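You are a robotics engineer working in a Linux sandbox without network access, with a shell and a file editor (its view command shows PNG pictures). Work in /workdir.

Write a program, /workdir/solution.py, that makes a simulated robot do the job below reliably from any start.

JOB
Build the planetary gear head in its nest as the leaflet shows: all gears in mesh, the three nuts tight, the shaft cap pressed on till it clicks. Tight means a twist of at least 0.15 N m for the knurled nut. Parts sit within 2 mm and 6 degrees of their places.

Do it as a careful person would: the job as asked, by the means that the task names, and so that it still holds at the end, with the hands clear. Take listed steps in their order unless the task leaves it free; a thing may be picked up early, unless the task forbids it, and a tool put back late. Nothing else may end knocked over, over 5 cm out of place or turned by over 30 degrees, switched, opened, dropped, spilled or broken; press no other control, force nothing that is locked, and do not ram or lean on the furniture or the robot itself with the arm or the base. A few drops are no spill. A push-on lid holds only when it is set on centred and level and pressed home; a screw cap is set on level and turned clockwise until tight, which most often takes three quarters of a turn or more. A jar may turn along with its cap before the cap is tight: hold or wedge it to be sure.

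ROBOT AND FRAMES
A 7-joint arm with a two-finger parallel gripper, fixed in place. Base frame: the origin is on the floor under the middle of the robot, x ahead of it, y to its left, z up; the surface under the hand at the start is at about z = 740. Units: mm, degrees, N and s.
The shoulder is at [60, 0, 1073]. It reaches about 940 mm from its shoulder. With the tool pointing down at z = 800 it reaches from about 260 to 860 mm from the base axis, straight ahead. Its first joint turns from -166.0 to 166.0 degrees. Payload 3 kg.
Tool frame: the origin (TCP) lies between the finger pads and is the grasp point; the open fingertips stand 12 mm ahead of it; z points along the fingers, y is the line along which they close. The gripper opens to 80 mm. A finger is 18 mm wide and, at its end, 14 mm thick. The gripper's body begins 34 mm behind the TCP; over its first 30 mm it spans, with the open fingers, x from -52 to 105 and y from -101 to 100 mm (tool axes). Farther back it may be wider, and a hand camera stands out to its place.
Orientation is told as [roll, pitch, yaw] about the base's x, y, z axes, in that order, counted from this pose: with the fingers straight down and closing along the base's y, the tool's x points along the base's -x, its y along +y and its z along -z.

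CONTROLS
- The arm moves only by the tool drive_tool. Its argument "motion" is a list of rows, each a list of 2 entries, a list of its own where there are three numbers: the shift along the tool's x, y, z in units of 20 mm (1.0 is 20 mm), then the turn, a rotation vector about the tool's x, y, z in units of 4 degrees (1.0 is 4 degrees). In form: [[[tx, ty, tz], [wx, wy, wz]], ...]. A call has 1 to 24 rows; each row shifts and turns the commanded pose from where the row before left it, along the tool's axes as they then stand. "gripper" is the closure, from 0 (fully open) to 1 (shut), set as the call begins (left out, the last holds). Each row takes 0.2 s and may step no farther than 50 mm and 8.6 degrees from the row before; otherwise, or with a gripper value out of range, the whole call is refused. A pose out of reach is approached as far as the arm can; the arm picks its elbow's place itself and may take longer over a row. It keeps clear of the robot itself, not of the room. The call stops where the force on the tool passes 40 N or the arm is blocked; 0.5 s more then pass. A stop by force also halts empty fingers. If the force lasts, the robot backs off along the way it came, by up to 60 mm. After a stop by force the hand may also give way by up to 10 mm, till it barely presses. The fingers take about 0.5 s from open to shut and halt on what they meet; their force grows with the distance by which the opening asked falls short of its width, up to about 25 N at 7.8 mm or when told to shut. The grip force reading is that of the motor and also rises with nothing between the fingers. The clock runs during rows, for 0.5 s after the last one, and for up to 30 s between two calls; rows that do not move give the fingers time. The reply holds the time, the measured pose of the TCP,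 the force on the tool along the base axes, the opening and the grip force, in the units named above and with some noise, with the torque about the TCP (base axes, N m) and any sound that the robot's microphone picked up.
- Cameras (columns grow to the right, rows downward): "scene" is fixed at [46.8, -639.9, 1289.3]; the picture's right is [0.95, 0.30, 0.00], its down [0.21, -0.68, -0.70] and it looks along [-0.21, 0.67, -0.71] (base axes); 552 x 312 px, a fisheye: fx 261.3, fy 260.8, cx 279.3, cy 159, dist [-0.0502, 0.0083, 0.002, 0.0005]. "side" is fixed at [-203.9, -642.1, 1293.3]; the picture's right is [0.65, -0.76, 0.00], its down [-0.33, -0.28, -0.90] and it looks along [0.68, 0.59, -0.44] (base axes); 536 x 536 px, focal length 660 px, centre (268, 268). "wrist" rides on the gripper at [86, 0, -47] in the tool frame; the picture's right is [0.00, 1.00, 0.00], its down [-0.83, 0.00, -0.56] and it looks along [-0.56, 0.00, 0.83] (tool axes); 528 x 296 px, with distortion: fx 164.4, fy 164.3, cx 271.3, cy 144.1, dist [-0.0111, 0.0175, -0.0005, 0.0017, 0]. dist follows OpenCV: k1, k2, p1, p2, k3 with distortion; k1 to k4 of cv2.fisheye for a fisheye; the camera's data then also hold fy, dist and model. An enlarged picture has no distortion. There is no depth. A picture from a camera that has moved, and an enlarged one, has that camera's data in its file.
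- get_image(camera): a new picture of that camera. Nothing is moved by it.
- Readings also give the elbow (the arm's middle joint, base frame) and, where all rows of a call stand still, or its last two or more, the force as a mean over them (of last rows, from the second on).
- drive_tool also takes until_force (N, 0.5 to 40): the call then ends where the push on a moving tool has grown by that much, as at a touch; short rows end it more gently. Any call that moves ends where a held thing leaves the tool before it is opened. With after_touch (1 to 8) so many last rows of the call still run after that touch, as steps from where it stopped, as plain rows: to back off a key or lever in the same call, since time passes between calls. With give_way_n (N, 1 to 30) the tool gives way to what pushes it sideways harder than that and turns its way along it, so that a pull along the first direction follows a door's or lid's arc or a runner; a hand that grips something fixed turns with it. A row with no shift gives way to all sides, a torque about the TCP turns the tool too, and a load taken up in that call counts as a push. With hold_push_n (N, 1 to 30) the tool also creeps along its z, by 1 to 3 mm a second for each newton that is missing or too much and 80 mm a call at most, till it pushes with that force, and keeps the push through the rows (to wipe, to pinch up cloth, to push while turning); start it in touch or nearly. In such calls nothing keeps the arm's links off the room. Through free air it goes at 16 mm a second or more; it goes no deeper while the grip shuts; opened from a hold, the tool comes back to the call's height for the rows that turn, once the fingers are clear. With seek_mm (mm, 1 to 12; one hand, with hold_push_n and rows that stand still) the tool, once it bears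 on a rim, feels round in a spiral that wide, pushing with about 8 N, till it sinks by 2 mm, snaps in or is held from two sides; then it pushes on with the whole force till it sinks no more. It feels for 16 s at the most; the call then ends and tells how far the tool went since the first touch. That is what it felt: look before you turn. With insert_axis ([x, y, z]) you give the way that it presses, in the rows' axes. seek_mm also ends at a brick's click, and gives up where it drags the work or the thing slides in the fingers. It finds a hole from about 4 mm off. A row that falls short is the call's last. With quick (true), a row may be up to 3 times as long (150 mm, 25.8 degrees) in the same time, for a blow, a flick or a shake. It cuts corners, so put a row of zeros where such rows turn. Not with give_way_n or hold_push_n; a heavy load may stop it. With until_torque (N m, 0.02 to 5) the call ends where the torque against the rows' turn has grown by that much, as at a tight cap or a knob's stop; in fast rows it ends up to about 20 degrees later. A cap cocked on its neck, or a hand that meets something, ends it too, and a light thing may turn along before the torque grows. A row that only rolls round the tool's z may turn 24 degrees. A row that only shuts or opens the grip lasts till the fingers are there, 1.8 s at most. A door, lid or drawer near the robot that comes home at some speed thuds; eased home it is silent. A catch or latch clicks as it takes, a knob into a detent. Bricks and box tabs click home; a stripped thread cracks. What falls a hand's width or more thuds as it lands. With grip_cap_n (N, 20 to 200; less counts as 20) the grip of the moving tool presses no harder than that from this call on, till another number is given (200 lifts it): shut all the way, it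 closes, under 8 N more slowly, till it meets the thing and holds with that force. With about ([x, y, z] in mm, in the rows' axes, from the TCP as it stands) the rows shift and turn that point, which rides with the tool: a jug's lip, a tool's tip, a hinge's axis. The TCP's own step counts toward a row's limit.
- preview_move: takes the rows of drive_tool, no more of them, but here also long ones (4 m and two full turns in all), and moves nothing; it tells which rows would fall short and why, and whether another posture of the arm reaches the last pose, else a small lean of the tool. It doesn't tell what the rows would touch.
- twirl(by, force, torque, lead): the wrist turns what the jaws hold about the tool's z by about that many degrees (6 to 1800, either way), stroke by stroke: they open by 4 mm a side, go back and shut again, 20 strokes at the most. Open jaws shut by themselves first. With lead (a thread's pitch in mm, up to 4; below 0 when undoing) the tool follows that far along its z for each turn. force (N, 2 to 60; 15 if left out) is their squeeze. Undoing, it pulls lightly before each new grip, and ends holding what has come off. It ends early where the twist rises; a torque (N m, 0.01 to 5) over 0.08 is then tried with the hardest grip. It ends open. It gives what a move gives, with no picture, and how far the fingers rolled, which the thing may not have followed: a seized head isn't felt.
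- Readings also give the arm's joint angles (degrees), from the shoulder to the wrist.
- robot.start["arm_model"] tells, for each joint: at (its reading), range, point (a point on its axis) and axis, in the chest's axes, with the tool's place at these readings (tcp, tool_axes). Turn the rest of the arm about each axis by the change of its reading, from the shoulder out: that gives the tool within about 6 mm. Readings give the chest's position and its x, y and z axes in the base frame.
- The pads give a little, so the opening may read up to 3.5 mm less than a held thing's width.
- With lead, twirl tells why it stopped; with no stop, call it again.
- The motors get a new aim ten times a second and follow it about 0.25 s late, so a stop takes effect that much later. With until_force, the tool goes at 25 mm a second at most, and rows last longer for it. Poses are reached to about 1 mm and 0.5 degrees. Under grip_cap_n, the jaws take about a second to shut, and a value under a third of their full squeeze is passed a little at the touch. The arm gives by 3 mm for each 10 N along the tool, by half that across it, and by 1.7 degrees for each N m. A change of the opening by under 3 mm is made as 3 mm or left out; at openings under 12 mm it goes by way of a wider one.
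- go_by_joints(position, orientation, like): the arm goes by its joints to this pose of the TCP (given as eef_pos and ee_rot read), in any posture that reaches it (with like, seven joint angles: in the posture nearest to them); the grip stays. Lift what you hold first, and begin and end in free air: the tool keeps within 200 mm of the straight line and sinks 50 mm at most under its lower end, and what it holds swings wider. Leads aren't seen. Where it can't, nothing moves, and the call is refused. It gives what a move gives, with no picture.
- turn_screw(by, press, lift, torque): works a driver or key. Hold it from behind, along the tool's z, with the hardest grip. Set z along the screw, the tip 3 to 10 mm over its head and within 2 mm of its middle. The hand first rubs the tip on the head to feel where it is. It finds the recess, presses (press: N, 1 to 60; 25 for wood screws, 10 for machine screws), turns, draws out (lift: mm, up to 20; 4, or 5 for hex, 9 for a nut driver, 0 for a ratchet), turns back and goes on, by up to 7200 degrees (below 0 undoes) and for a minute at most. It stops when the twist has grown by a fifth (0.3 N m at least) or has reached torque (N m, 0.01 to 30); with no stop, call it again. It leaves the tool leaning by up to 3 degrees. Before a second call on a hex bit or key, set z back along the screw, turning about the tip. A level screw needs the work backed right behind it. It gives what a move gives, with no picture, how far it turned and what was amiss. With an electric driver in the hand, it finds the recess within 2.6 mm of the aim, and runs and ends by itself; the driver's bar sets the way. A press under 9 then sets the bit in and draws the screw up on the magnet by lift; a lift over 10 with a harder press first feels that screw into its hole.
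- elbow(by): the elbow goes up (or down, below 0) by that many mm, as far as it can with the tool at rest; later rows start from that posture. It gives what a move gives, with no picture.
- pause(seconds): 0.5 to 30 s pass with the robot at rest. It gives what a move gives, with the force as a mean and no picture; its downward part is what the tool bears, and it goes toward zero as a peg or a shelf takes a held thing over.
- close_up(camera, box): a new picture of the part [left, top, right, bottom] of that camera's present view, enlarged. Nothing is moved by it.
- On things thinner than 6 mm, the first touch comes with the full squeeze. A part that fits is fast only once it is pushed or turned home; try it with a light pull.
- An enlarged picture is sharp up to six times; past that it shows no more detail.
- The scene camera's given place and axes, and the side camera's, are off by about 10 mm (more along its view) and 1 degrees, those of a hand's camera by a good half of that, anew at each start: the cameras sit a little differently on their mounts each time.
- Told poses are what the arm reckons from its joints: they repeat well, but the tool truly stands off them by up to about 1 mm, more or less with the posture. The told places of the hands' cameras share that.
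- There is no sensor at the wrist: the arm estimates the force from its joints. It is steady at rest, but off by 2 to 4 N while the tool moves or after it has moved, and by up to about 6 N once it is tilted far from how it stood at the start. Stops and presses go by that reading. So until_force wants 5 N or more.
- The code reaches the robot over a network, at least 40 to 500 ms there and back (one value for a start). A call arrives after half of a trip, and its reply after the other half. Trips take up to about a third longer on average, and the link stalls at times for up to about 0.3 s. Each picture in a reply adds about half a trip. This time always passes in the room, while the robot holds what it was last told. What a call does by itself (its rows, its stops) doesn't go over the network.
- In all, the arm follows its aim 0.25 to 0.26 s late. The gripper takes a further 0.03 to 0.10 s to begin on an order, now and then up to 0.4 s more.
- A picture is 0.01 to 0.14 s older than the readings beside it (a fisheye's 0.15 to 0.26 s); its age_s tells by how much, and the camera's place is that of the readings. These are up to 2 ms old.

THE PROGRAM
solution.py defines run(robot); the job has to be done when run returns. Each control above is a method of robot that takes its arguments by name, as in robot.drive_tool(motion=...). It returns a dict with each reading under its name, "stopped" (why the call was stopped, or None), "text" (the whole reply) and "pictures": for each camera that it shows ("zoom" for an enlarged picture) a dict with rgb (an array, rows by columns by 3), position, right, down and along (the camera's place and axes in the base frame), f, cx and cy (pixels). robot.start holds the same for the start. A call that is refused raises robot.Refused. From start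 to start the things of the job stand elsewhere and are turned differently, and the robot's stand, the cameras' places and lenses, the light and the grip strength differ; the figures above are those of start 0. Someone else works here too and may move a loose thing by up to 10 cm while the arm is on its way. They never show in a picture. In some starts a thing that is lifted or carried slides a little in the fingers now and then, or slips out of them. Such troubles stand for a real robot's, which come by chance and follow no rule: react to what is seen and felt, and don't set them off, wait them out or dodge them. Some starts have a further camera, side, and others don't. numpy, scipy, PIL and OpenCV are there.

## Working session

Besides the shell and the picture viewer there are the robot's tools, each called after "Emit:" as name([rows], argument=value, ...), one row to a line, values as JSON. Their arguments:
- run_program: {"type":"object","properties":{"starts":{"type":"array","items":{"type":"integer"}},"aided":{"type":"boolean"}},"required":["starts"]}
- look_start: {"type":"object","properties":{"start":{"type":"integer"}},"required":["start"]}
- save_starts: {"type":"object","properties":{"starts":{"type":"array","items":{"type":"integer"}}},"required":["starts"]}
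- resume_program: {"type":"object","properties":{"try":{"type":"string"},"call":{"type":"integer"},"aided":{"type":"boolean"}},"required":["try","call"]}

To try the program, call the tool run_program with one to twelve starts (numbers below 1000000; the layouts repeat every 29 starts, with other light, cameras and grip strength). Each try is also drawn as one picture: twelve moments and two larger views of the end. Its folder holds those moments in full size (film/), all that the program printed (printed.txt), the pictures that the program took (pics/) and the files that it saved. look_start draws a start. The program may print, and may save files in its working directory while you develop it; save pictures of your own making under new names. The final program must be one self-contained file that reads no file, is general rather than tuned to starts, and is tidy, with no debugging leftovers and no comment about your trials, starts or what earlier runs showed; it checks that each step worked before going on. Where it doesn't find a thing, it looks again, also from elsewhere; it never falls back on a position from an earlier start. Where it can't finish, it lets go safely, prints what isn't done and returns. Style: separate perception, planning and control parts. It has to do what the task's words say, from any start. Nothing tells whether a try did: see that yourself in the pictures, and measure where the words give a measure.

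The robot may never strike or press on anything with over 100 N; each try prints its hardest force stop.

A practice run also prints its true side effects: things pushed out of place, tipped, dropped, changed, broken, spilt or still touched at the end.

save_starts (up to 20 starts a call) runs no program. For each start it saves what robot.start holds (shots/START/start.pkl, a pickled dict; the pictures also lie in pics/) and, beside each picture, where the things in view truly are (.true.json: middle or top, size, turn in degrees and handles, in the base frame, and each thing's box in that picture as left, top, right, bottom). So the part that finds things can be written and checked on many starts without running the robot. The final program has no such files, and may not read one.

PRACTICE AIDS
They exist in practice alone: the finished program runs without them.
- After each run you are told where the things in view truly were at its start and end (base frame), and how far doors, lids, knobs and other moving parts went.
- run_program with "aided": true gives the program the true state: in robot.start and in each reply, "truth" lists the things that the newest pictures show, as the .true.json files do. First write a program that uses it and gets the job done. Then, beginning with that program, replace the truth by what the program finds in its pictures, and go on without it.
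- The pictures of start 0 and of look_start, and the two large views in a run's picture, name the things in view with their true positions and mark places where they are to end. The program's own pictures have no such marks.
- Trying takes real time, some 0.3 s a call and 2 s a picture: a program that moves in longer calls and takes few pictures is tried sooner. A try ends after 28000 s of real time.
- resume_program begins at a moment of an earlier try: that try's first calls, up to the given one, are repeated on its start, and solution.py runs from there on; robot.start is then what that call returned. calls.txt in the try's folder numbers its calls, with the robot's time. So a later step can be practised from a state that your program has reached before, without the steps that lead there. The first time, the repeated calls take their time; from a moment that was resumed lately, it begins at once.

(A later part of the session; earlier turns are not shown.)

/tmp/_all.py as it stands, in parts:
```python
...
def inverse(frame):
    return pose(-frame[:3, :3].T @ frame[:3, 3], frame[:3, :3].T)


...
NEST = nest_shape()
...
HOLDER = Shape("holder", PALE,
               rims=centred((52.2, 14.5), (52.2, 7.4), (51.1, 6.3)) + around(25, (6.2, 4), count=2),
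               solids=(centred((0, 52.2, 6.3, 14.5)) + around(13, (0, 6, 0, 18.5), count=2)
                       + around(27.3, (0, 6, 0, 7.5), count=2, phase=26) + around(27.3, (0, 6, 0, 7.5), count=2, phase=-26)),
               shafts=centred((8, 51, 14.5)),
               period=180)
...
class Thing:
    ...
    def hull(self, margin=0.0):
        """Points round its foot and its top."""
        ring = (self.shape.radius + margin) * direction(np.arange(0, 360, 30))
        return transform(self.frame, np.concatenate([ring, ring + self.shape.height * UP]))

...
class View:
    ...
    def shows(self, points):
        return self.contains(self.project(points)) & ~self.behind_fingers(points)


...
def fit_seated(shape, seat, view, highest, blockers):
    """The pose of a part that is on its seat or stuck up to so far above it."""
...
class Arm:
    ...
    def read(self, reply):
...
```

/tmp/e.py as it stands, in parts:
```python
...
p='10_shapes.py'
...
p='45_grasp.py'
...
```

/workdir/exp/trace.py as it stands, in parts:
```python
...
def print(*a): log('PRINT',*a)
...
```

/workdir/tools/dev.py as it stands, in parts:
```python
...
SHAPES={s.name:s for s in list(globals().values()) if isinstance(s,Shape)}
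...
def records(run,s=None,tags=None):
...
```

```bash
cd /workdir; awk '/held bearing/,/STEP knurled/' runs/033_start21/out.txt | grep -v -E 'shot|identify|plan|measure|patches' | cut -c1-170 | tail -85; grep -E 'NUT|twirl|END|PRINT|STEP' runs/033_start21/out.txt | cut -c1-260
```

```text
     tips 96.2 
   #30 drive n12 hold_=28 t1168 [561.4 0.5 865.3] [0.0 -0.2 45.2] F[-1 -1 20] w14.9 g0 J3=5 J7=-44 Tz=0.26 
     tips 78.8 
  GAP 0.0
   #31 drive n12 hold_=30 t1172 [561.4 0.5 865.3] [0.0 -0.2 45.2] F[-4 -1 30] w14.9 g0 J3=5 J7=-44 Tz=0.25 
     tips 78.8 
  GAP 0.0
  GAP 0.0
  GAP 0.0
  GAP 0.0
  GAP 0.0
    .32 drive n10  t1174 [560.2 0.6 890.6] [0.1 -0.2 45.2] F[2 0 -2] w14.9 g0 J3=5 J7=-44 Tz=0.09 
    .33 drive n3  t1175 [578.1 18.4 896.3] [0.1 -0.1 45.2] F[1 -2 0] w14.9 g0 J3=6 J7=-42 Tz=-0.08 
    .34 drive n2  t1176 [577.7 18.4 896.2] [0.1 -0.2 45.2] F[1 -1 -1] w14.9 g0 J3=6 J7=-42 Tz=-0.08 
    .35 drive n2  t1177 [578.5 17.9 900.6] [0.1 -0.2 45.2] F[2 -1 -1] w14.9 g0 J3=6 J7=-42 Tz=0.06 
   #36 drive n1 gripp=0 t1178 [578.3 18.3 900.5] [-0.4 -0.1 45.2] F[2 0 -1] w79.6 g0 J3=6 J7=-42 Tz=0.11 
  seated bearing [-0.17 -0.01 0.27] yaw -0.0 tilt 0.1 score 0.88
==== STEP shaft cap/0 call 37 real 160
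   #38 drive n1 gripp=0.662 t1180 [578.3 18.2 900.5] [-0.4 -0.1 45.2] F[2 0 -1] w26.8 g0 J3=6 J7=-42 Tz=0.10 
> look_closely shaft cap [506.65 -453.88 740.50] yaw -0.0 tilt 0.0 0.00
    .39 drive n21  t1185 [586.7 -454.4 900.7] [0.3 -0.1 0.0] F[2 0 0] w26.8 g0 J3=-11 J7=-46 Tz=0.05 
    .40 drive n7  t1187 [587.1 -454.4 844.4] [0.1 -0.1 0.0] F[2 -1 0] w26.8 g0 J3=-10 J7=-46 Tz=-0.09 
> pick shaft cap [506.95 -453.55 740.50] yaw 0.0 tilt 0.0 view grip(0.0, 0.0) lean 0 gap 10
    .42 drive n5  t1190 [505.8 -453.6 844.5] [-0.1 -0.4 -0.1] F[2 -1 0] w26.8 g0 J3=-11 J7=-52 Tz=0.08 
    .43 drive n9  t1192 [506.4 -454.1 773.2] [0.0 -0.2 -0.1] F[2 0 0] w26.8 g0 J3=-9 J7=-53 Tz=0.16 
    .45 drive n2  t1193 [506.3 -454.0 771.9] [0.0 -0.2 -0.1] F[2 -1 0] w26.8 g0 J3=-9 J7=-53 Tz=0.13 
   #46 drive n4 until=8 t1194 [506.6 -454.5 756.6] [0.0 -0.2 -0.1] F[2 -1 0] w26.8 g0 J3=-8 J7=-53 Tz=0.07 
     tips -29.9 
   #47 drive n1 gripp=1 t1196 [506.6 -454.4 756.6] [0.0 -0.2 -0.1] F[2 -1 1] w16.2 g24 J3=-8 J7=-53 Tz=0.06 
  shut [-0.46  0.25 15.68] change [-0.2   0.25  0.  ] [ 0. -0. -0.] score 0.73 
    .49 drive n4  t1197 [506.2 -454.1 770.0] [0.0 -0.2 -0.1] F[1 0 -1] w16.2 g24 J3=-9 J7=-53 Tz=-0.02 
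> insert shaft cap/0 [560.27 0.47 855.40] yaw 45.1 tilt 0.0
    .50 drive n24  t1203 [578.4 -69.6 895.5] [-0.2 -0.3 37.3] F[1 0 -1] w16.2 g24 J3=4 J7=-44 Tz=0.13 
    .51 drive n3  t1204 [559.8 -0.7 895.2] [-0.3 -0.3 45.1] F[3 -1 -2] w16.2 g24 J3=7 J7=-44 Tz=0.13 
    .52 drive n2  t1205 [559.9 -0.6 893.1] [-0.3 -0.3 45.0] F[2 -2 -1] w16.2 g24 J3=7 J7=-44 Tz=0.12 
  held shaft cap [-0.57  0.28 15.46] change [-0.11  0.03 -0.23] [-0.  0. -0.] score 0.80 
    .54 drive n3  t1206 [560.0 -0.6 885.2] [-0.3 -0.3 45.0] F[1 -1 0] w16.2 g24 J3=7 J7=-44 Tz=0.02 
    .55 drive n6  t1208 [560.1 -0.5 885.4] [-0.3 -0.3 45.0] F[2 -1 -1] w16.2 g24 J3=7 J7=-44 Tz=-0.01 
    .56 drive n6  t1210 [559.7 -0.8 884.9] [-0.3 -0.3 45.0] F[2 -1 0] w16.2 g24 J3=7 J7=-44 Tz=0.05 
    .57 drive n6  t1212 [560.1 -0.6 884.9] [-0.3 -0.3 45.0] F[2 -1 0] w16.2 g24 J3=7 J7=-44 Tz=-0.03 
    .58 drive n6  t1213 [560.1 0.2 884.8] [-0.3 -0.3 45.0] F[2 -1 0] w16.2 g23 J3=7 J7=-43 Tz=0.01 
   #59 drive n4 until=7 t1215 [559.4 -0.1 880.2] [-0.3 -0.3 45.0] F[1 -2 0] w16.2 g24 J3=7 J7=-43 Tz=0.21 
     tips 93.7 load [-0.55 0.04 90.25] yaw 45.0 tilt 0.3
   #60 drive n10 hold_=13 t1217 [561.3 0.0 872.6] [-0.5 -0.5 45.0] F[-1 -2 10] w16.2 g24 J3=7 J7=-43 Tz=0.19 
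     tips 86.1 load [1.42 0.14 82.65] yaw 45.0 tilt 0.6
   #61 drive n1 gripp=0.688 t1219 [561.4 0.1 871.8] [-0.5 -0.5 45.0] F[1 -1 0] w25.2 g0 J3=7 J7=-43 Tz=0.02 
    .62 drive n5  t1220 [559.6 -0.1 885.8] [-0.5 -0.5 45.0] F[2 -1 -3] w25.2 g0 J3=7 J7=-43 Tz=-0.13 
> press_home shaft cap/0 [560.27 0.47 855.40] yaw 45.1 tilt 0.0 (15, 28)
    .63 drive n3  t1222 [560.4 0.6 893.9] [-0.1 -0.1 45.0] F[3 -2 -2] w25.2 g0 J3=7 J7=-44 Tz=0.09 
    .64 drive n2  t1223 [560.3 0.5 894.0] [-0.2 -0.2 45.0] F[3 -2 -2] w25.2 g0 J3=7 J7=-44 Tz=0.12 
    .65 drive n2  t1224 [560.2 0.5 897.6] [-0.2 -0.2 45.0] F[2 -2 -2] w25.2 g0 J3=7 J7=-44 Tz=0.03 
   #66 drive n1 gripp=1 t1225 [560.1 0.4 897.6] [-0.2 0.2 44.9] F[2 -2 -2] w0.0 g18 J3=7 J7=-43 Tz=-0.08 
    .67 drive n2  t1226 [560.2 0.4 897.6] [-0.2 0.2 44.9] F[2 -1 -2] w0.0 g18 J3=7 J7=-43 Tz=-0.07 
   #68 drive n13 until=6 t1229 [560.8 1.0 883.2] [-0.1 0.2 44.9] F[1 -2 0] w0.0 g18 J3=7 J7=-43 Tz=0.13 stopped in row 12: the force on the tool changed by as much as was
     tips 96.7 
   #69 drive n12 hold_=15 t1232 [561.5 0.7 882.3] [-0.4 0.0 44.9] F[-1 -1 14] w0.0 g18 J3=7 J7=-43 Tz=0.13 
     tips 95.8 
   #70 drive n12 hold_=28 t1235 [561.5 1.2 881.3] [-0.5 0.0 45.0] F[-5 -2 27] w0.0 g17 J3=7 J7=-42 Tz=0.15 heard: snap
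     tips 94.8 
   #71 drive n5 hold_=3 t1236 [561.2 0.6 881.8] [-0.2 0.1 44.9] F[1 -1 6] w0.0 g18 J3=7 J7=-43 Tz=0.21 
     tips 95.3 
    .72 drive n7  t1238 [560.6 0.4 905.6] [-0.2 0.1 44.9] F[2 0 -2] w0.0 g18 J3=7 J7=-43 Tz=0.03 
  pressed True
    .73 drive n3  t1239 [578.3 18.5 906.1] [-0.1 0.2 44.9] F[2 -1 -2] w0.0 g18 J3=8 J7=-41 Tz=-0.13 
    .74 drive n2  t1240 [578.0 18.4 904.0] [-0.2 0.2 44.9] F[1 0 -1] w0.0 g18 J3=8 J7=-41 Tz=0.19 
   #75 drive n1 gripp=0 t1242 [578.0 18.4 904.1] [-0.2 0.1 44.9] F[1 0 -1] w79.9 g0 J3=8 J7=-41 Tz=0.18 
  seated shaft cap [-0.05 -0.54 1.58] yaw -0.0 tilt 0.3 score 0.86
> press_home shaft cap/0 [560.27 0.47 855.40] yaw 45.1 tilt 0.0 (12)
    .77 drive n3  t1243 [559.8 0.5 903.5] [-0.2 0.1 45.0] F[3 0 0] w79.9 g0 J3=7 J7=-44 Tz=0.09 
    .78 drive n2  t1244 [560.0 0.9 898.0] [-0.2 0.2 44.9] F[3 -1 0] w79.9 g0 J3=7 J7=-43 Tz=0.10 
   #79 drive n1 gripp=1 t1246 [559.9 0.9 898.0] [-0.2 0.2 44.9] F[3 -1 0] w0.0 g18 J3=7 J7=-43 Tz=0.11 
    .80 drive n2  t1247 [559.9 0.8 898.0] [-0.2 0.2 44.9] F[3 -1 0] w0.0 g19 J3=7 J7=-43 Tz=0.10 
   #81 drive n13 until=6 t1250 [560.6 0.8 881.7] [-0.2 0.1 44.9] F[1 -2 0] w0.0 g18 J3=7 J7=-43 Tz=0.07 stopped in row 13: the force on the tool changed by as much as was
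     tips 95.2 
   #82 drive n12 hold_=12 t1253 [561.0 0.8 881.4] [-0.4 0.0 44.9] F[0 -2 12] w0.0 g19 J3=7 J7=-43 Tz=0.02 
     tips 94.9 
   #83 drive n5 hold_=3 t1255 [560.8 0.6 881.6] [-0.2 0.1 44.9] F[1 -1 4] w0.0 g18 J3=7 J7=-43 Tz=0.01 
     tips 95.1 
    .84 drive n7  t1257 [560.4 0.6 905.6] [-0.2 0.1 44.9] F[2 -1 -2] w0.0 g19 J3=7 J7=-43 Tz=0.08 
  pressed True
    .85 drive n3  t1258 [578.5 18.0 905.8] [-0.1 0.2 44.9] F[2 -2 -2] w0.0 g18 J3=8 J7=-41 Tz=0.04 
    .86 drive n2  t1259 [578.3 18.2 903.5] [-0.2 0.2 44.9] F[1 -2 -1] w0.0 g19 J3=8 J7=-41 Tz=0.14 
   #87 drive n1 gripp=0 t1260 [578.3 18.1 903.6] [-0.2 0.1 44.9] F[1 -2 -1] w79.9 g0 J3=8 J7=-41 Tz=0.14 
  seated shaft cap [-0.05 -0.66 1.42] yaw -0.0 tilt 0.4 score 0.85
==== STEP knurled nut/0 call 88 real 373
==== STEP shaft cap/0 call 37 real 160
==== STEP knurled nut/0 call 88 real 373
  NUT [-0.38 -0.05  5.24] tilt 0.4 score 0.93 tips 78.8 off [-0.47 -1.83]
  NUT [-0.38  0.01  4.24] tilt 0.3 score 0.84 tips 78.7 off [-0.07  0.37]
  NUT [-0.24 -0.04  3.58] tilt 0.3 score 0.85 tips 79.0 off [-0.07  0.07]
  NUT [ 0.06 -0.23  2.66] tilt 0.3 score 0.85 tips 79.1 off [-0.17  0.27]
  NUT [ 0.11 -0.27  1.71] tilt 0.2 score 0.92 tips 78.0 off [ 0.43 -0.53]
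  NUT [ 0.18 -0.21  0.67] tilt 0.1 score 0.93 tips 77.5 off [ 0.23 -0.03]
   #165 twirl n0 by=700 lead=0.1 torqu=0.3 force=25 t1433 [604.4 -0.2 864.0] [-0.1 -0.1 -12.9] F[1 0 -2] w29.5 g0 J3=-11 J7=9 Tz=-0.12 fingers rolled: 350.0 | strokes: 4 | stopped: it turns too hard, or the strokes slip, at about 0.24 N m
  NUT [ 0.01 -0.49  0.  ] tilt 0.1 score 0.93 tips 77.5 off [-0.37 -0.73]
   #167 twirl n0 by=700 lead=0.1 torqu=0.3 force=25 t1498 [603.9 -0.4 864.6] [0.0 0.3 8.0] F[2 0 0] w29.5 g0 J3=-5 J7=-10 Tz=0.14 fingers rolled: 700.0 | strokes: 8
  NUT [ 0.01 -0.29 -0.28] tilt 0.2 score 0.87 tips 78.1 off [-0.87 -0.93]
END real 1691 cpu 14
```

```bash
cd /workdir; python3 - <<'EOF'
import glob,re,numpy as np
tot={}
for d in sorted(glob.glob('runs/0[23]*_start*')):
    try: L=open(d+'/out.txt').read().splitlines()
    except: continue
    nest=None; t0=None; what=None; n=0; drops=[]
    for l in L:
        m=re.match(r'  cal .*\] \[([-\d. ]+)\] yaw',l)
        if m: nest=[float(x) for x in m[1].split()]
        m=re.match(r'> pick (.*?) \[',l)
        if m: what=m[1]
        m=re.match(r'\s+[#.](\d+) .*? t(\d+) \[([^\]]*)\]',l)
        if m:
            t=int(m[2]); p=np.array([float(x) for x in m[3].split()])
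            if 'gripp=1' in l and what and t0 is None: t0=t; p0=p; n+=1
            if 'left the tool' in l: drops.append('%s dt %s moved %.0f up %.0f from nest %s'%(what,t-(t0 or t),np.linalg.norm((p-p0)[:2]),p[2]-p0[2],'%.0f'%np.hypot(p[0]-nest[0],p[1]-nest[1]) if nest else '?'))
        if l.startswith('> look_closely'): t0=None; what=None
    if n>3 or drops: print(d[5:],n,drops)
EOF
```

```text
027_start0 4 []
028_start0 4 ['tall ring gear dt 4 moved 76 up 120 from nest 53']
028_start21 11 []
028_start7 12 ['output carrier dt 3 moved 0 up 79 from nest 140']
029_start0 3 ['bearing dt 14 moved 124 up 55 from nest 2']
029_start13 9 []
029_start17 4 []
029_start21 9 ['steel planet gear dt 3 moved 0 up 68 from nest 425']
030_start17 18 []
030_start21 25 ['tall ring gear dt 3 moved 1 up 84 from nest 263', 'knurled nut dt 5 moved 80 up 40 from nest 167']
030_start4 26 []
030_start7 20 ['nylon planet gear dt 5 moved 116 up 120 from nest 66']
031_start0 8 ['knurled nut dt 4 moved 59 up 119 from nest 274']
031_start1 8 []
031_start17 16 []
031_start21 21 ['short ring gear dt 4 moved 0 up 116 from nest 357']
031_start3 7 ['knurled nut dt 5 moved 97 up 120 from nest 192', 'knurled nut dt 5 moved 16 up 85 from nest 160']
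031_start5 9 []
031_start6 6 []
031_start9 7 ['knurled nut dt 97 moved 314 up 117 from nest 178']
032_start21 5 ['bearing dt 4 moved 1 up 137 from nest ?']
033_start21 4 []
```

```bash
cd /workdir; cat src/25_find.py; sed -n 125,236p src/40_plan.py
```

```text
# ======================================================================================
# Perception: finding the nest, the leaflet and the parts on the green mat
# ======================================================================================

def plan_grid(frame, xs, ys):
    """A grid of points in a frame's level plane; rows run along its x."""
    x, y = np.meshgrid(xs, ys, indexing="ij")
    return transform(frame, np.dstack([x, y, np.zeros_like(x)]))


def from_above(view, mask, grid):
    """A mask of the picture, laid onto the grid."""
    return (view.sample(mask.astype(np.float32), view.project(grid)) > 0.5) & view.shows(grid)


def is_blue(tints):
    return (tints[..., 1] - tints[..., 0] > 0.6) & (tints[..., 1] > 0.1)


def spot_nest(view, table):
    """The place where a disc of the nest's size is bluest, if it is mostly blue."""
    steps = np.arange(-700.0, 700.0, 4.0)
    grid = plan_grid(upright([*view.eye[:2], table + NEST_TOP]), steps, steps)
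    disc = cv2.getStructuringElement(cv2.MORPH_ELLIPSE, (29, 29)).astype(np.float32)
    share = cv2.filter2D(from_above(view, is_blue(view.tints), grid).astype(np.float32), -1, disc / disc.sum())
    if share.max() < 0.62:
        return None
    return grid[np.unravel_index(share.argmax(), share.shape)] - NEST_TOP * UP


def fit_nest(view, spot):
    guesses = [upright(spot, yaw) for yaw in range(0, 360, 5)]
    nest = search(NEST, guesses, view, shift_grid(26, 1.5), 1.3)[0][1]
    nest = refine(NEST, nest, [view], [5, 5, 8, 1, 1, 3], reaches=(3, 2, 1.5, 1, 0.7))
    return upright(nest[:3, 3], yaw_of(nest)) if agreement(NEST, nest, [view]) > 0.25 else None


def mat_colour(view, nest):
    """The mat's colour, taken from a ring round the nest."""
    distance = np.linalg.norm(view.ground(view.pixels(), nest[2, 3]) - nest[:3, 3], axis=-1)
    return np.median(view.tints[(distance > 100) & (distance < 190)], axis=0)


def off_mat(view, mat, sheen=0.0):
    """How surely each pixel shows something else than the mat, from 0 to 1."""
    red, blue, _ = np.moveaxis(view.tints - mat, 2, 0)
    return np.clip(np.maximum(red - 0.13 - 0.7 * sheen, blue - 0.22) / 0.14, 0, 1).astype(np.float32)


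def find_leaflet(view, mat, nest):
    """The leaflet's stand, from the near edge of the large pale patch behind the nest."""
    step = 2.0
    xs, ys = np.arange(110, 480, step), np.arange(-420, 420, step)
    patch = from_above(view, off_mat(view, mat) > 0.5, plan_grid(nest, xs, ys))
    patch = cv2.morphologyEx(ndimage.binary_fill_holes(patch).astype(np.uint8), cv2.MORPH_OPEN, np.ones((9, 9)))
    seen = patch.any(0)
    starts = patch[1:] > patch[:-1]
    edge = np.array([(xs[row + 1], ys[column]) for row, column in np.argwhere(starts & seen)]).reshape(-1, 2)
    best = np.zeros(len(edge), bool)
    for angle in np.arange(-30, 30.1, 0.5):
        along = edge @ direction(angle)[:2]
        counts, bins = np.histogram(along, np.arange(0, 700, 2.0))
        near = np.abs(along - bins[ndimage.uniform_filter1d(counts, 3).argmax()] - 1) < 3.5
        best = near if near.sum() > best.sum() else best
    if best.sum() * step < 200:
        return None
    slope, offset = np.polyfit(edge[best, 1], edge[best, 0], 1)
    foot = nest @ upright([offset, 0, 0], -np.degrees(np.arctan(slope)))
    ys = np.arange(-450, 450, step)
    strip = from_above(view, off_mat(view, mat) > 0.5, plan_grid(foot, np.arange(6.0, 15.0), ys)).mean(0) > 0.5
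    runs, _ = ndimage.label(strip)
    ends = ys[runs == np.bincount(runs[strip]).argmax()][[0, -1]]
    return foot @ upright([0, ends.mean(), 0]), (ends[1] - ends[0]) / 2


def paint(mask, thing, project):
    """Draws the outline of a thing, filled, into a mask."""
    def fill(points, value):
        cv2.fillConvexPoly(mask, cv2.convexHull(np.round(points * 8).astype(np.int32)), value, shift=3)

    for (*_, bore, radius), ends in zip(thing.shape.solids, thing.circles()):
        pixels = np.clip(project(ends), -2000, 3000)
        fill(pixels.reshape(-1, 2), 1)
        if bore > 20:
            middles = pixels.mean(1, keepdims=True)
            holes = (middles + (pixels - middles) * bore / radius).astype(np.float32)
            area, hole = cv2.intersectConvexConvex(*holes)
            if area > 0:
                fill(hole.reshape(-1, 2), 0)
    return mask


def silhouette(view, things, margin=0.0):
    """Where the things are in the picture, widened by so many mm."""
    covered = np.zeros(view.rgb.shape[:2], bool)
    for thing in things:
        if (thing.middle - view.eye) @ view.camera[:3, 2] > thing.shape.radius:
            mask = paint(np.zeros(covered.shape, np.uint8), thing, view.project)
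            if mask.any():
                width = margin * view.scale_at(thing.middle) + (1.5 if margin else 0)
                covered |= cv2.distanceTransform(1 - mask, cv2.DIST_L2, 3) <= width
    return covered


def nest_pixels(view, mat, nest):
    """The pixels that show the nest itself: its blue disc and its dark plate."""
    corners = (PLATE_HALF + 3) * np.sqrt(2) * direction(np.arange(45, 360, 90))
    plate = np.zeros(view.rgb.shape[:2], np.uint8)
    pixels = view.project(transform(nest, np.concatenate([corners, corners + PLATE_TOP * UP])))
    cv2.fillConvexPoly(plate, cv2.convexHull(np.round(np.clip(pixels, -2000, 3000)).astype(np.int32)), 1)
    within = silhouette(view, [Thing(NEST, nest)], 3.0) | plate.astype(bool)
    blue = ndimage.binary_dilation(is_blue(view.tints), iterations=2)
    on_mat = off_mat(view, mat) < 0.2
    dark = view.tints[..., 2] < (np.median(view.tints[on_mat][:, 2]) if on_mat.any() else mat[2]) - 0.05
    return within & (blue | dark & (view.tints[..., 1] - mat[1] > -0.2))


def sheen_of(view, mat, table):
    """How much paler than elsewhere the mat is about each pixel, where it mirrors a lamp."""
    shrink = min(1.0, 0.1 / view.scale_at(view.ground(view.pixels().mean((0, 1)), table)))
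    paler = cv2.resize(view.tints[..., 0] - mat[0], None, fx=shrink, fy=shrink, interpolation=cv2.INTER_AREA)
    paler = np.clip(ndimage.grey_opening(paler, size=11), 0, 0.18).astype(np.float32)
    return cv2.resize(paler, view.rgb.shape[1::-1], interpolation=cv2.INTER_LINEAR)


def unexplained(view, mat, bench, things):
    """For each pixel, from 0 to 1, how surely it shows something that is neither mat nor nest; and
    which pixels tell nothing, since the fingers, the leaflet, the wall or these things are there."""
    ground = view.ground(view.pixels(), bench.table)
    hidden = view.behind_fingers(ground, 2.5) | silhouette(view, [t for t in things if t.shape is not NEST], 3.0)
    for block in bench.blocks:
        hidden |= block.hides(ground, view.eye, 6.0)
    return off_mat(view, mat, sheen_of(view, mat, bench.table)) * ~nest_pixels(view, mat, bench.nest), hidden


def vanished(view, mat, bench):
    """The loose things whose places are in plain view and show only the mat."""
    strange, hidden = unexplained(view, mat, bench, bench.fixed)
    gone = []
    for thing in bench.loose:
        if view.shows(thing.hull()).all() and unit(view.eye - thing.middle)[2] > 0.65:
            within = silhouette(view, [thing])
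            if within.any() and np.mean(hidden[within]) < 0.1 and np.mean(strange[within]) < 0.12:
                gone.append(thing)
    return gone


def new_patches(view, mat, bench, widest_angle):
    """The patches of a part's size that nothing known explains, as points on the table; the largest first."""
    strange, hidden = unexplained(view, mat, bench, bench.fixed + bench.loose)
    labels, _ = ndimage.label(ndimage.binary_closing((strange > 0.5) & ~hidden, np.ones((3, 3))), np.ones((3, 3)))
    patches = []
    for index, box in enumerate(ndimage.find_objects(labels)):
        pixels = np.argwhere(labels[box] == index + 1)[:, ::-1] + [box[1].start, box[0].start]
        points = view.ground(pixels.astype(float), bench.table)
        middle = points.mean(0)
        cell = np.cross(*(view.ground(pixels.mean(0) + np.eye(2), bench.table)
                          - view.ground(pixels.mean(0), bench.table)))
        area = len(pixels) * abs(cell[2])
        angle = np.degrees(np.arccos(unit(view.eye - middle)[2]))
        whole = view.contains(pixels).all() and np.ptp(points, axis=0).max() < 330
        if whole and area > 90 and angle < widest_angle and bench.spans(middle):
            patches.append((area, points))
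    return [points for _, points in sorted(patches, key=lambda patch: -patch[0])]
    length = np.hypot(np.radians(change[0]) * max(ends[0][1], ends[1][1]), abs(change[1]) + 2 * dip)
    turn = np.hypot(change[0] + change[2], np.linalg.norm(change[3:]))
    poses = []
    for share in np.linspace(0, 1, 1 + int(np.ceil(max(1, length / TRAVEL_STEP, turn / 7.5)))):
        azimuth, radius, heading, *tilt = ends[0] + share * change
        place = SHOULDER + max(radius - dip * np.sin(np.pi * share), min(radius, 340)) * direction(azimuth)
        level = tool_pose([*place[:2], height], azimuth + heading)
        poses.append(leaned_into_reach(pose(level[:3, 3], rotation(tilt) @ level[:3, :3])))
    return poses


def plan_way(start, end, points, bench):
    """Two lists of poses: one takes the hand's points up and across all obstacles, the other down to `end`."""
    obstacles = bench.obstacles()
    ways = []
    for dip in (0, 90, 180):
        height = max(start[2, 3], end[2, 3])
        for _ in range(6):
            across = arc(start, end, height, dip)
            clouds = [swept_points(tool, points) for tool in across]
            lacking = TRAVEL_HEADROOM - min(min(obstacles.headroom(cloud, TRAVEL_MARGIN),
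                                                cloud[:, 2].min() - bench.loose_top) for cloud in clouds)
            if lacking <= 0:
                ways.append((height + dip / 3, across))
                break
            height += lacking + 0.5
        if ways and ways[0][0] < max(start[2, 3], end[2, 3], bench.table + 200) + 1:
            break
    if not ways:
        raise Trouble("there is no free way for the arm")
    across = min(ways, key=lambda way: way[0])[1]
    rise = [leaned_into_reach(tool) for tool in line(start, across[0], RISE_STEP)]
    sink = [leaned_into_reach(tool) for tool in line(across[-1], end, SINK_STEP)[:-1]] + [end]
    return in_rows(start, rise + rise[-1:] + across[1:]), in_rows(across[-1], sink)


def in_rows(start, poses):
    """The poses, with more put between those that are too far apart for one row."""
    rows = [start]
    for tool in poses:
        rows += line(rows[-1], tool, TRAVEL_STEP * 1.3, 8.4)
    return rows[1:]


def camera_over(point, heading, lean):
    """The tool pose that has the camera at that point."""
    tool = tool_pose([0, 0, 0], heading, lean)
    return shifted(tool, point - transform(tool, CAMERA_ON_TOOL))


def in_free_air(tool, opening, bench, obstacles):
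    cloud = swept_points(tool, hand_points(opening))
    return cloud[:, 2].min() > bench.loose_top + 4 and obstacles.gap(cloud) > 12


def bench_cells(bench):
    """Points all over the part of the table that can be reached."""
    cells = plan_grid(bench.nest, np.arange(-200, 440, 40.0), np.arange(-600, 601, 40.0)).reshape(-1, 3)
    distances = np.linalg.norm((cells - SHOULDER)[:, :2], axis=1)
    free = [all(block.gap(cell[None]) > 0 for block in bench.blocks) for cell in cells]
    return cells[(distances > 200) & (distances < 920) & free]


def covered(cells, tool, bench):
    """Which cells the camera has in good view from that pose."""
    eye = transform(tool, CAMERA_ON_TOOL)
    rays = unit(cells - eye)
    across, down, along = (rays @ tool[:3, :3] @ CAMERA_AXES).T
    good = (rays[:, 2] < -0.76) & (np.abs(across) < 1.25 * along) & (down > -0.68 * along) & (down < 0.24 * along)
    for block in bench.blocks:
        good &= ~block.hides(cells, eye, 0.0)
    return good


def next_look(cells, height, start, opening, bench):
    """The pose, with the camera so high over the table, that shows the most of these cells."""
    options = []
    for cell in cells[::max(1, len(cells) // 40)]:
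        azimuth = azimuth_of(cell)
        distance = level_distance(cell, SHOULDER)
        place = cell + direction(azimuth) * (np.clip(distance, 330, 760) - distance)
        for heading in azimuth + np.arange(-90, 181, 45):
            tool = camera_over(place + height * UP, heading, -20.0)
            if reachable(tool, WRIST_EASY):
                effort = (abs(split_pose(tool)[0] - split_pose(start)[0]) / 2000
                          + level_distance(tool[:3, 3], start[:3, 3]) / 3000)
                options.append((covered(cells, tool, bench).sum() * (1 - effort), tool))
    obstacles = bench.obstacles()
    for gain, tool in sorted(options, key=lambda option: -option[0]):
        if gain > 0 and in_free_air(tool, opening, bench, obstacles):
            return tool
    return None


def in_view(points, tool, bench):
    """Whether the camera has all the points in its picture from that pose, with no block in the way."""
    eye = transform(tool, CAMERA_ON_TOOL)
    across, down, along = ((points - eye) @ tool[:3, :3] @ CAMERA_AXES).T
    inside = (np.abs(across) < 1.4 * along) & (down > -0.82 * along) & (down < 0.3 * along)
    return inside.all() and not any(block.hides(points, eye, 0.0).any() for block in bench.blocks)


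def look_pose(points, heading, height, bench):
    """A pose that shows the points from as nearly above as can be, at about that heading and height."""
    middle, obstacles = points.mean(0) * [1, 1, 0], bench.obstacles()
    options = product((0, 30, -30, 60, -60, 90, -90, 135, -135, 180), (5, 25, 50, 90, 140), (0, -20, 20), (0, 50, 110))
    for turn, back, lean, higher in sorted(options, key=lambda option: np.abs(option) @ [1 / 50, 1 / 40, 1 / 15, 1 / 50]):
        eye = middle - back * direction(heading + turn) + (bench.table + height + higher) * UP
        tool = camera_over(eye, heading + turn, lean)
        if reachable(tool, WRIST_EASY) and in_view(points, tool, bench) and in_free_air(tool, 80, bench, obstacles):
            return tool
    raise Trouble("there is no pose from which the camera could see that place")
```

```bash
cd /workdir; nproc; cat > tools/neg.py <<'EOF'
exec(open('/workdir/tools/dev.py').read())
from collections import defaultdict
from multiprocessing import Pool
def one(a):
    run,s=a; out=[]
    R=list(records(run,s,('seated',)))
    for r,n in zip(R,R[1:]+[None]):
        name,seat,hi=r.extra; bl=[t for t in r.bench.fixed if t.shape not in (NEST,HOLDER)]
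        f,sc=fit_seated(SHAPES[name],seat,r.views[0],hi,bl); out.append((name,1,sc,(inverse(seat)@f)[2,3]))
        if n and len(n.bench.fixed)>len(r.bench.fixed):
            name,seat,hi=n.extra; bl=[t for t in n.bench.fixed if t.shape not in (NEST,HOLDER)]
            if r.views[0].shows(Thing(SHAPES[name],seat).hull()).mean()>0.6:
                f,sc=fit_seated(SHAPES[name],seat,r.views[0],hi,bl); out.append((name,0,sc,(inverse(seat)@f)[2,3]))
    return out
with Pool(4) as p: res=sum(p.map(one,[(30,4),(30,7),(30,17),(30,21),(31,17),(31,21),(29,13),(33,21)]),[])
D=defaultdict(list)
for name,k,sc,z in res: D[name,k].append('%.2f'%sc+('(%.1f)'%z if k and abs(z)>0.7 else ''))
for k in sorted(D): print(k,' '.join(sorted(D[k])))
EOF
time python3 tools/neg.py
```

```text
2
('bearing', 0) 0.40 0.42 0.44 0.45 0.49 0.50 0.50 0.51 0.52
('bearing', 1) 0.77(7.9) 0.80(0.9) 0.81 0.82 0.82(19.2) 0.84 0.84 0.84(0.9) 0.85 0.87(7.5) 0.88 0.91(6.1) 0.91(6.3)
('input flange', 1) 0.48 0.51 0.62 0.65 0.67 0.67
('input pinion', 0) 0.20 0.21 0.26 0.26 0.29 0.29
('input pinion', 1) 0.74(-1.2) 0.80(1.8) 0.82(2.3) 0.84(2.2) 0.85(1.7) 0.87 0.91 0.93
('knurled nut', 0) 0.09 0.11 0.11 0.13 0.18
('knurled nut', 1) 0.64 0.75(1.1) 0.79(-0.8) 0.82 0.88 0.88 0.89 0.91 0.94(0.7)
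('nylon planet gear', 0) 0.08 0.21 0.23 0.24 0.25 0.29 0.29 0.32 0.33 0.34 0.37 0.38 0.40 0.44 0.48 0.48 0.49 0.50
('nylon planet gear', 1) 0.35 0.35(14.6) 0.41 0.43 0.50(-1.7) 0.55 0.59 0.63 0.63 0.66 0.67 0.72 0.72(0.9) 0.74 0.75(0.7) 0.76(1.0) 0.77(1.2) 0.82 0.82(1.0) 0.83 0.84
('output carrier', 0) 0.10 0.12 0.12 0.13 0.14
('output carrier', 1) 0.76 0.77 0.79 0.83 0.84 0.84 0.85
('output flange', 1) 0.26(1.8) 0.28(6.2) 0.61 0.63 0.70 0.71 0.72 0.79 0.79
('shaft cap', 0) 0.27
('shaft cap', 1) 0.85(1.4) 0.86(1.6)
('short ring gear', 0) 0.18 0.25 0.27
('short ring gear', 1) 0.66 0.68 0.71 0.73 0.77 0.78
('stage carrier', 0) 0.23 0.28 0.29 0.29 0.30 0.35
('stage carrier', 1) 0.75 0.78 0.81 0.85 0.86 0.87
('steel planet gear', 0) 0.13 0.20 0.22 0.23 0.25 0.25 0.26 0.28 0.28 0.30 0.31 0.31 0.32 0.32 0.32 0.33 0.35 0.37 0.41 0.44 0.46
('steel planet gear', 1) 0.56 0.63 0.64 0.65 0.72 0.72 0.74 0.75 0.76(1.0) 0.80 0.80 0.81 0.81 0.83 0.84 0.85(0.8) 0.86(0.9) 0.88 0.88 0.88(1.1) 0.91
('tall ring gear', 0) 0.16 0.17 0.19 0.19 0.20 0.21 0.21
('tall ring gear', 1) 0.65 0.66(-1.2) 0.66(-1.2) 0.67 0.76 0.77 0.80
real	0m26.247s
user	0m50.236s
sys	0m0.759s
```

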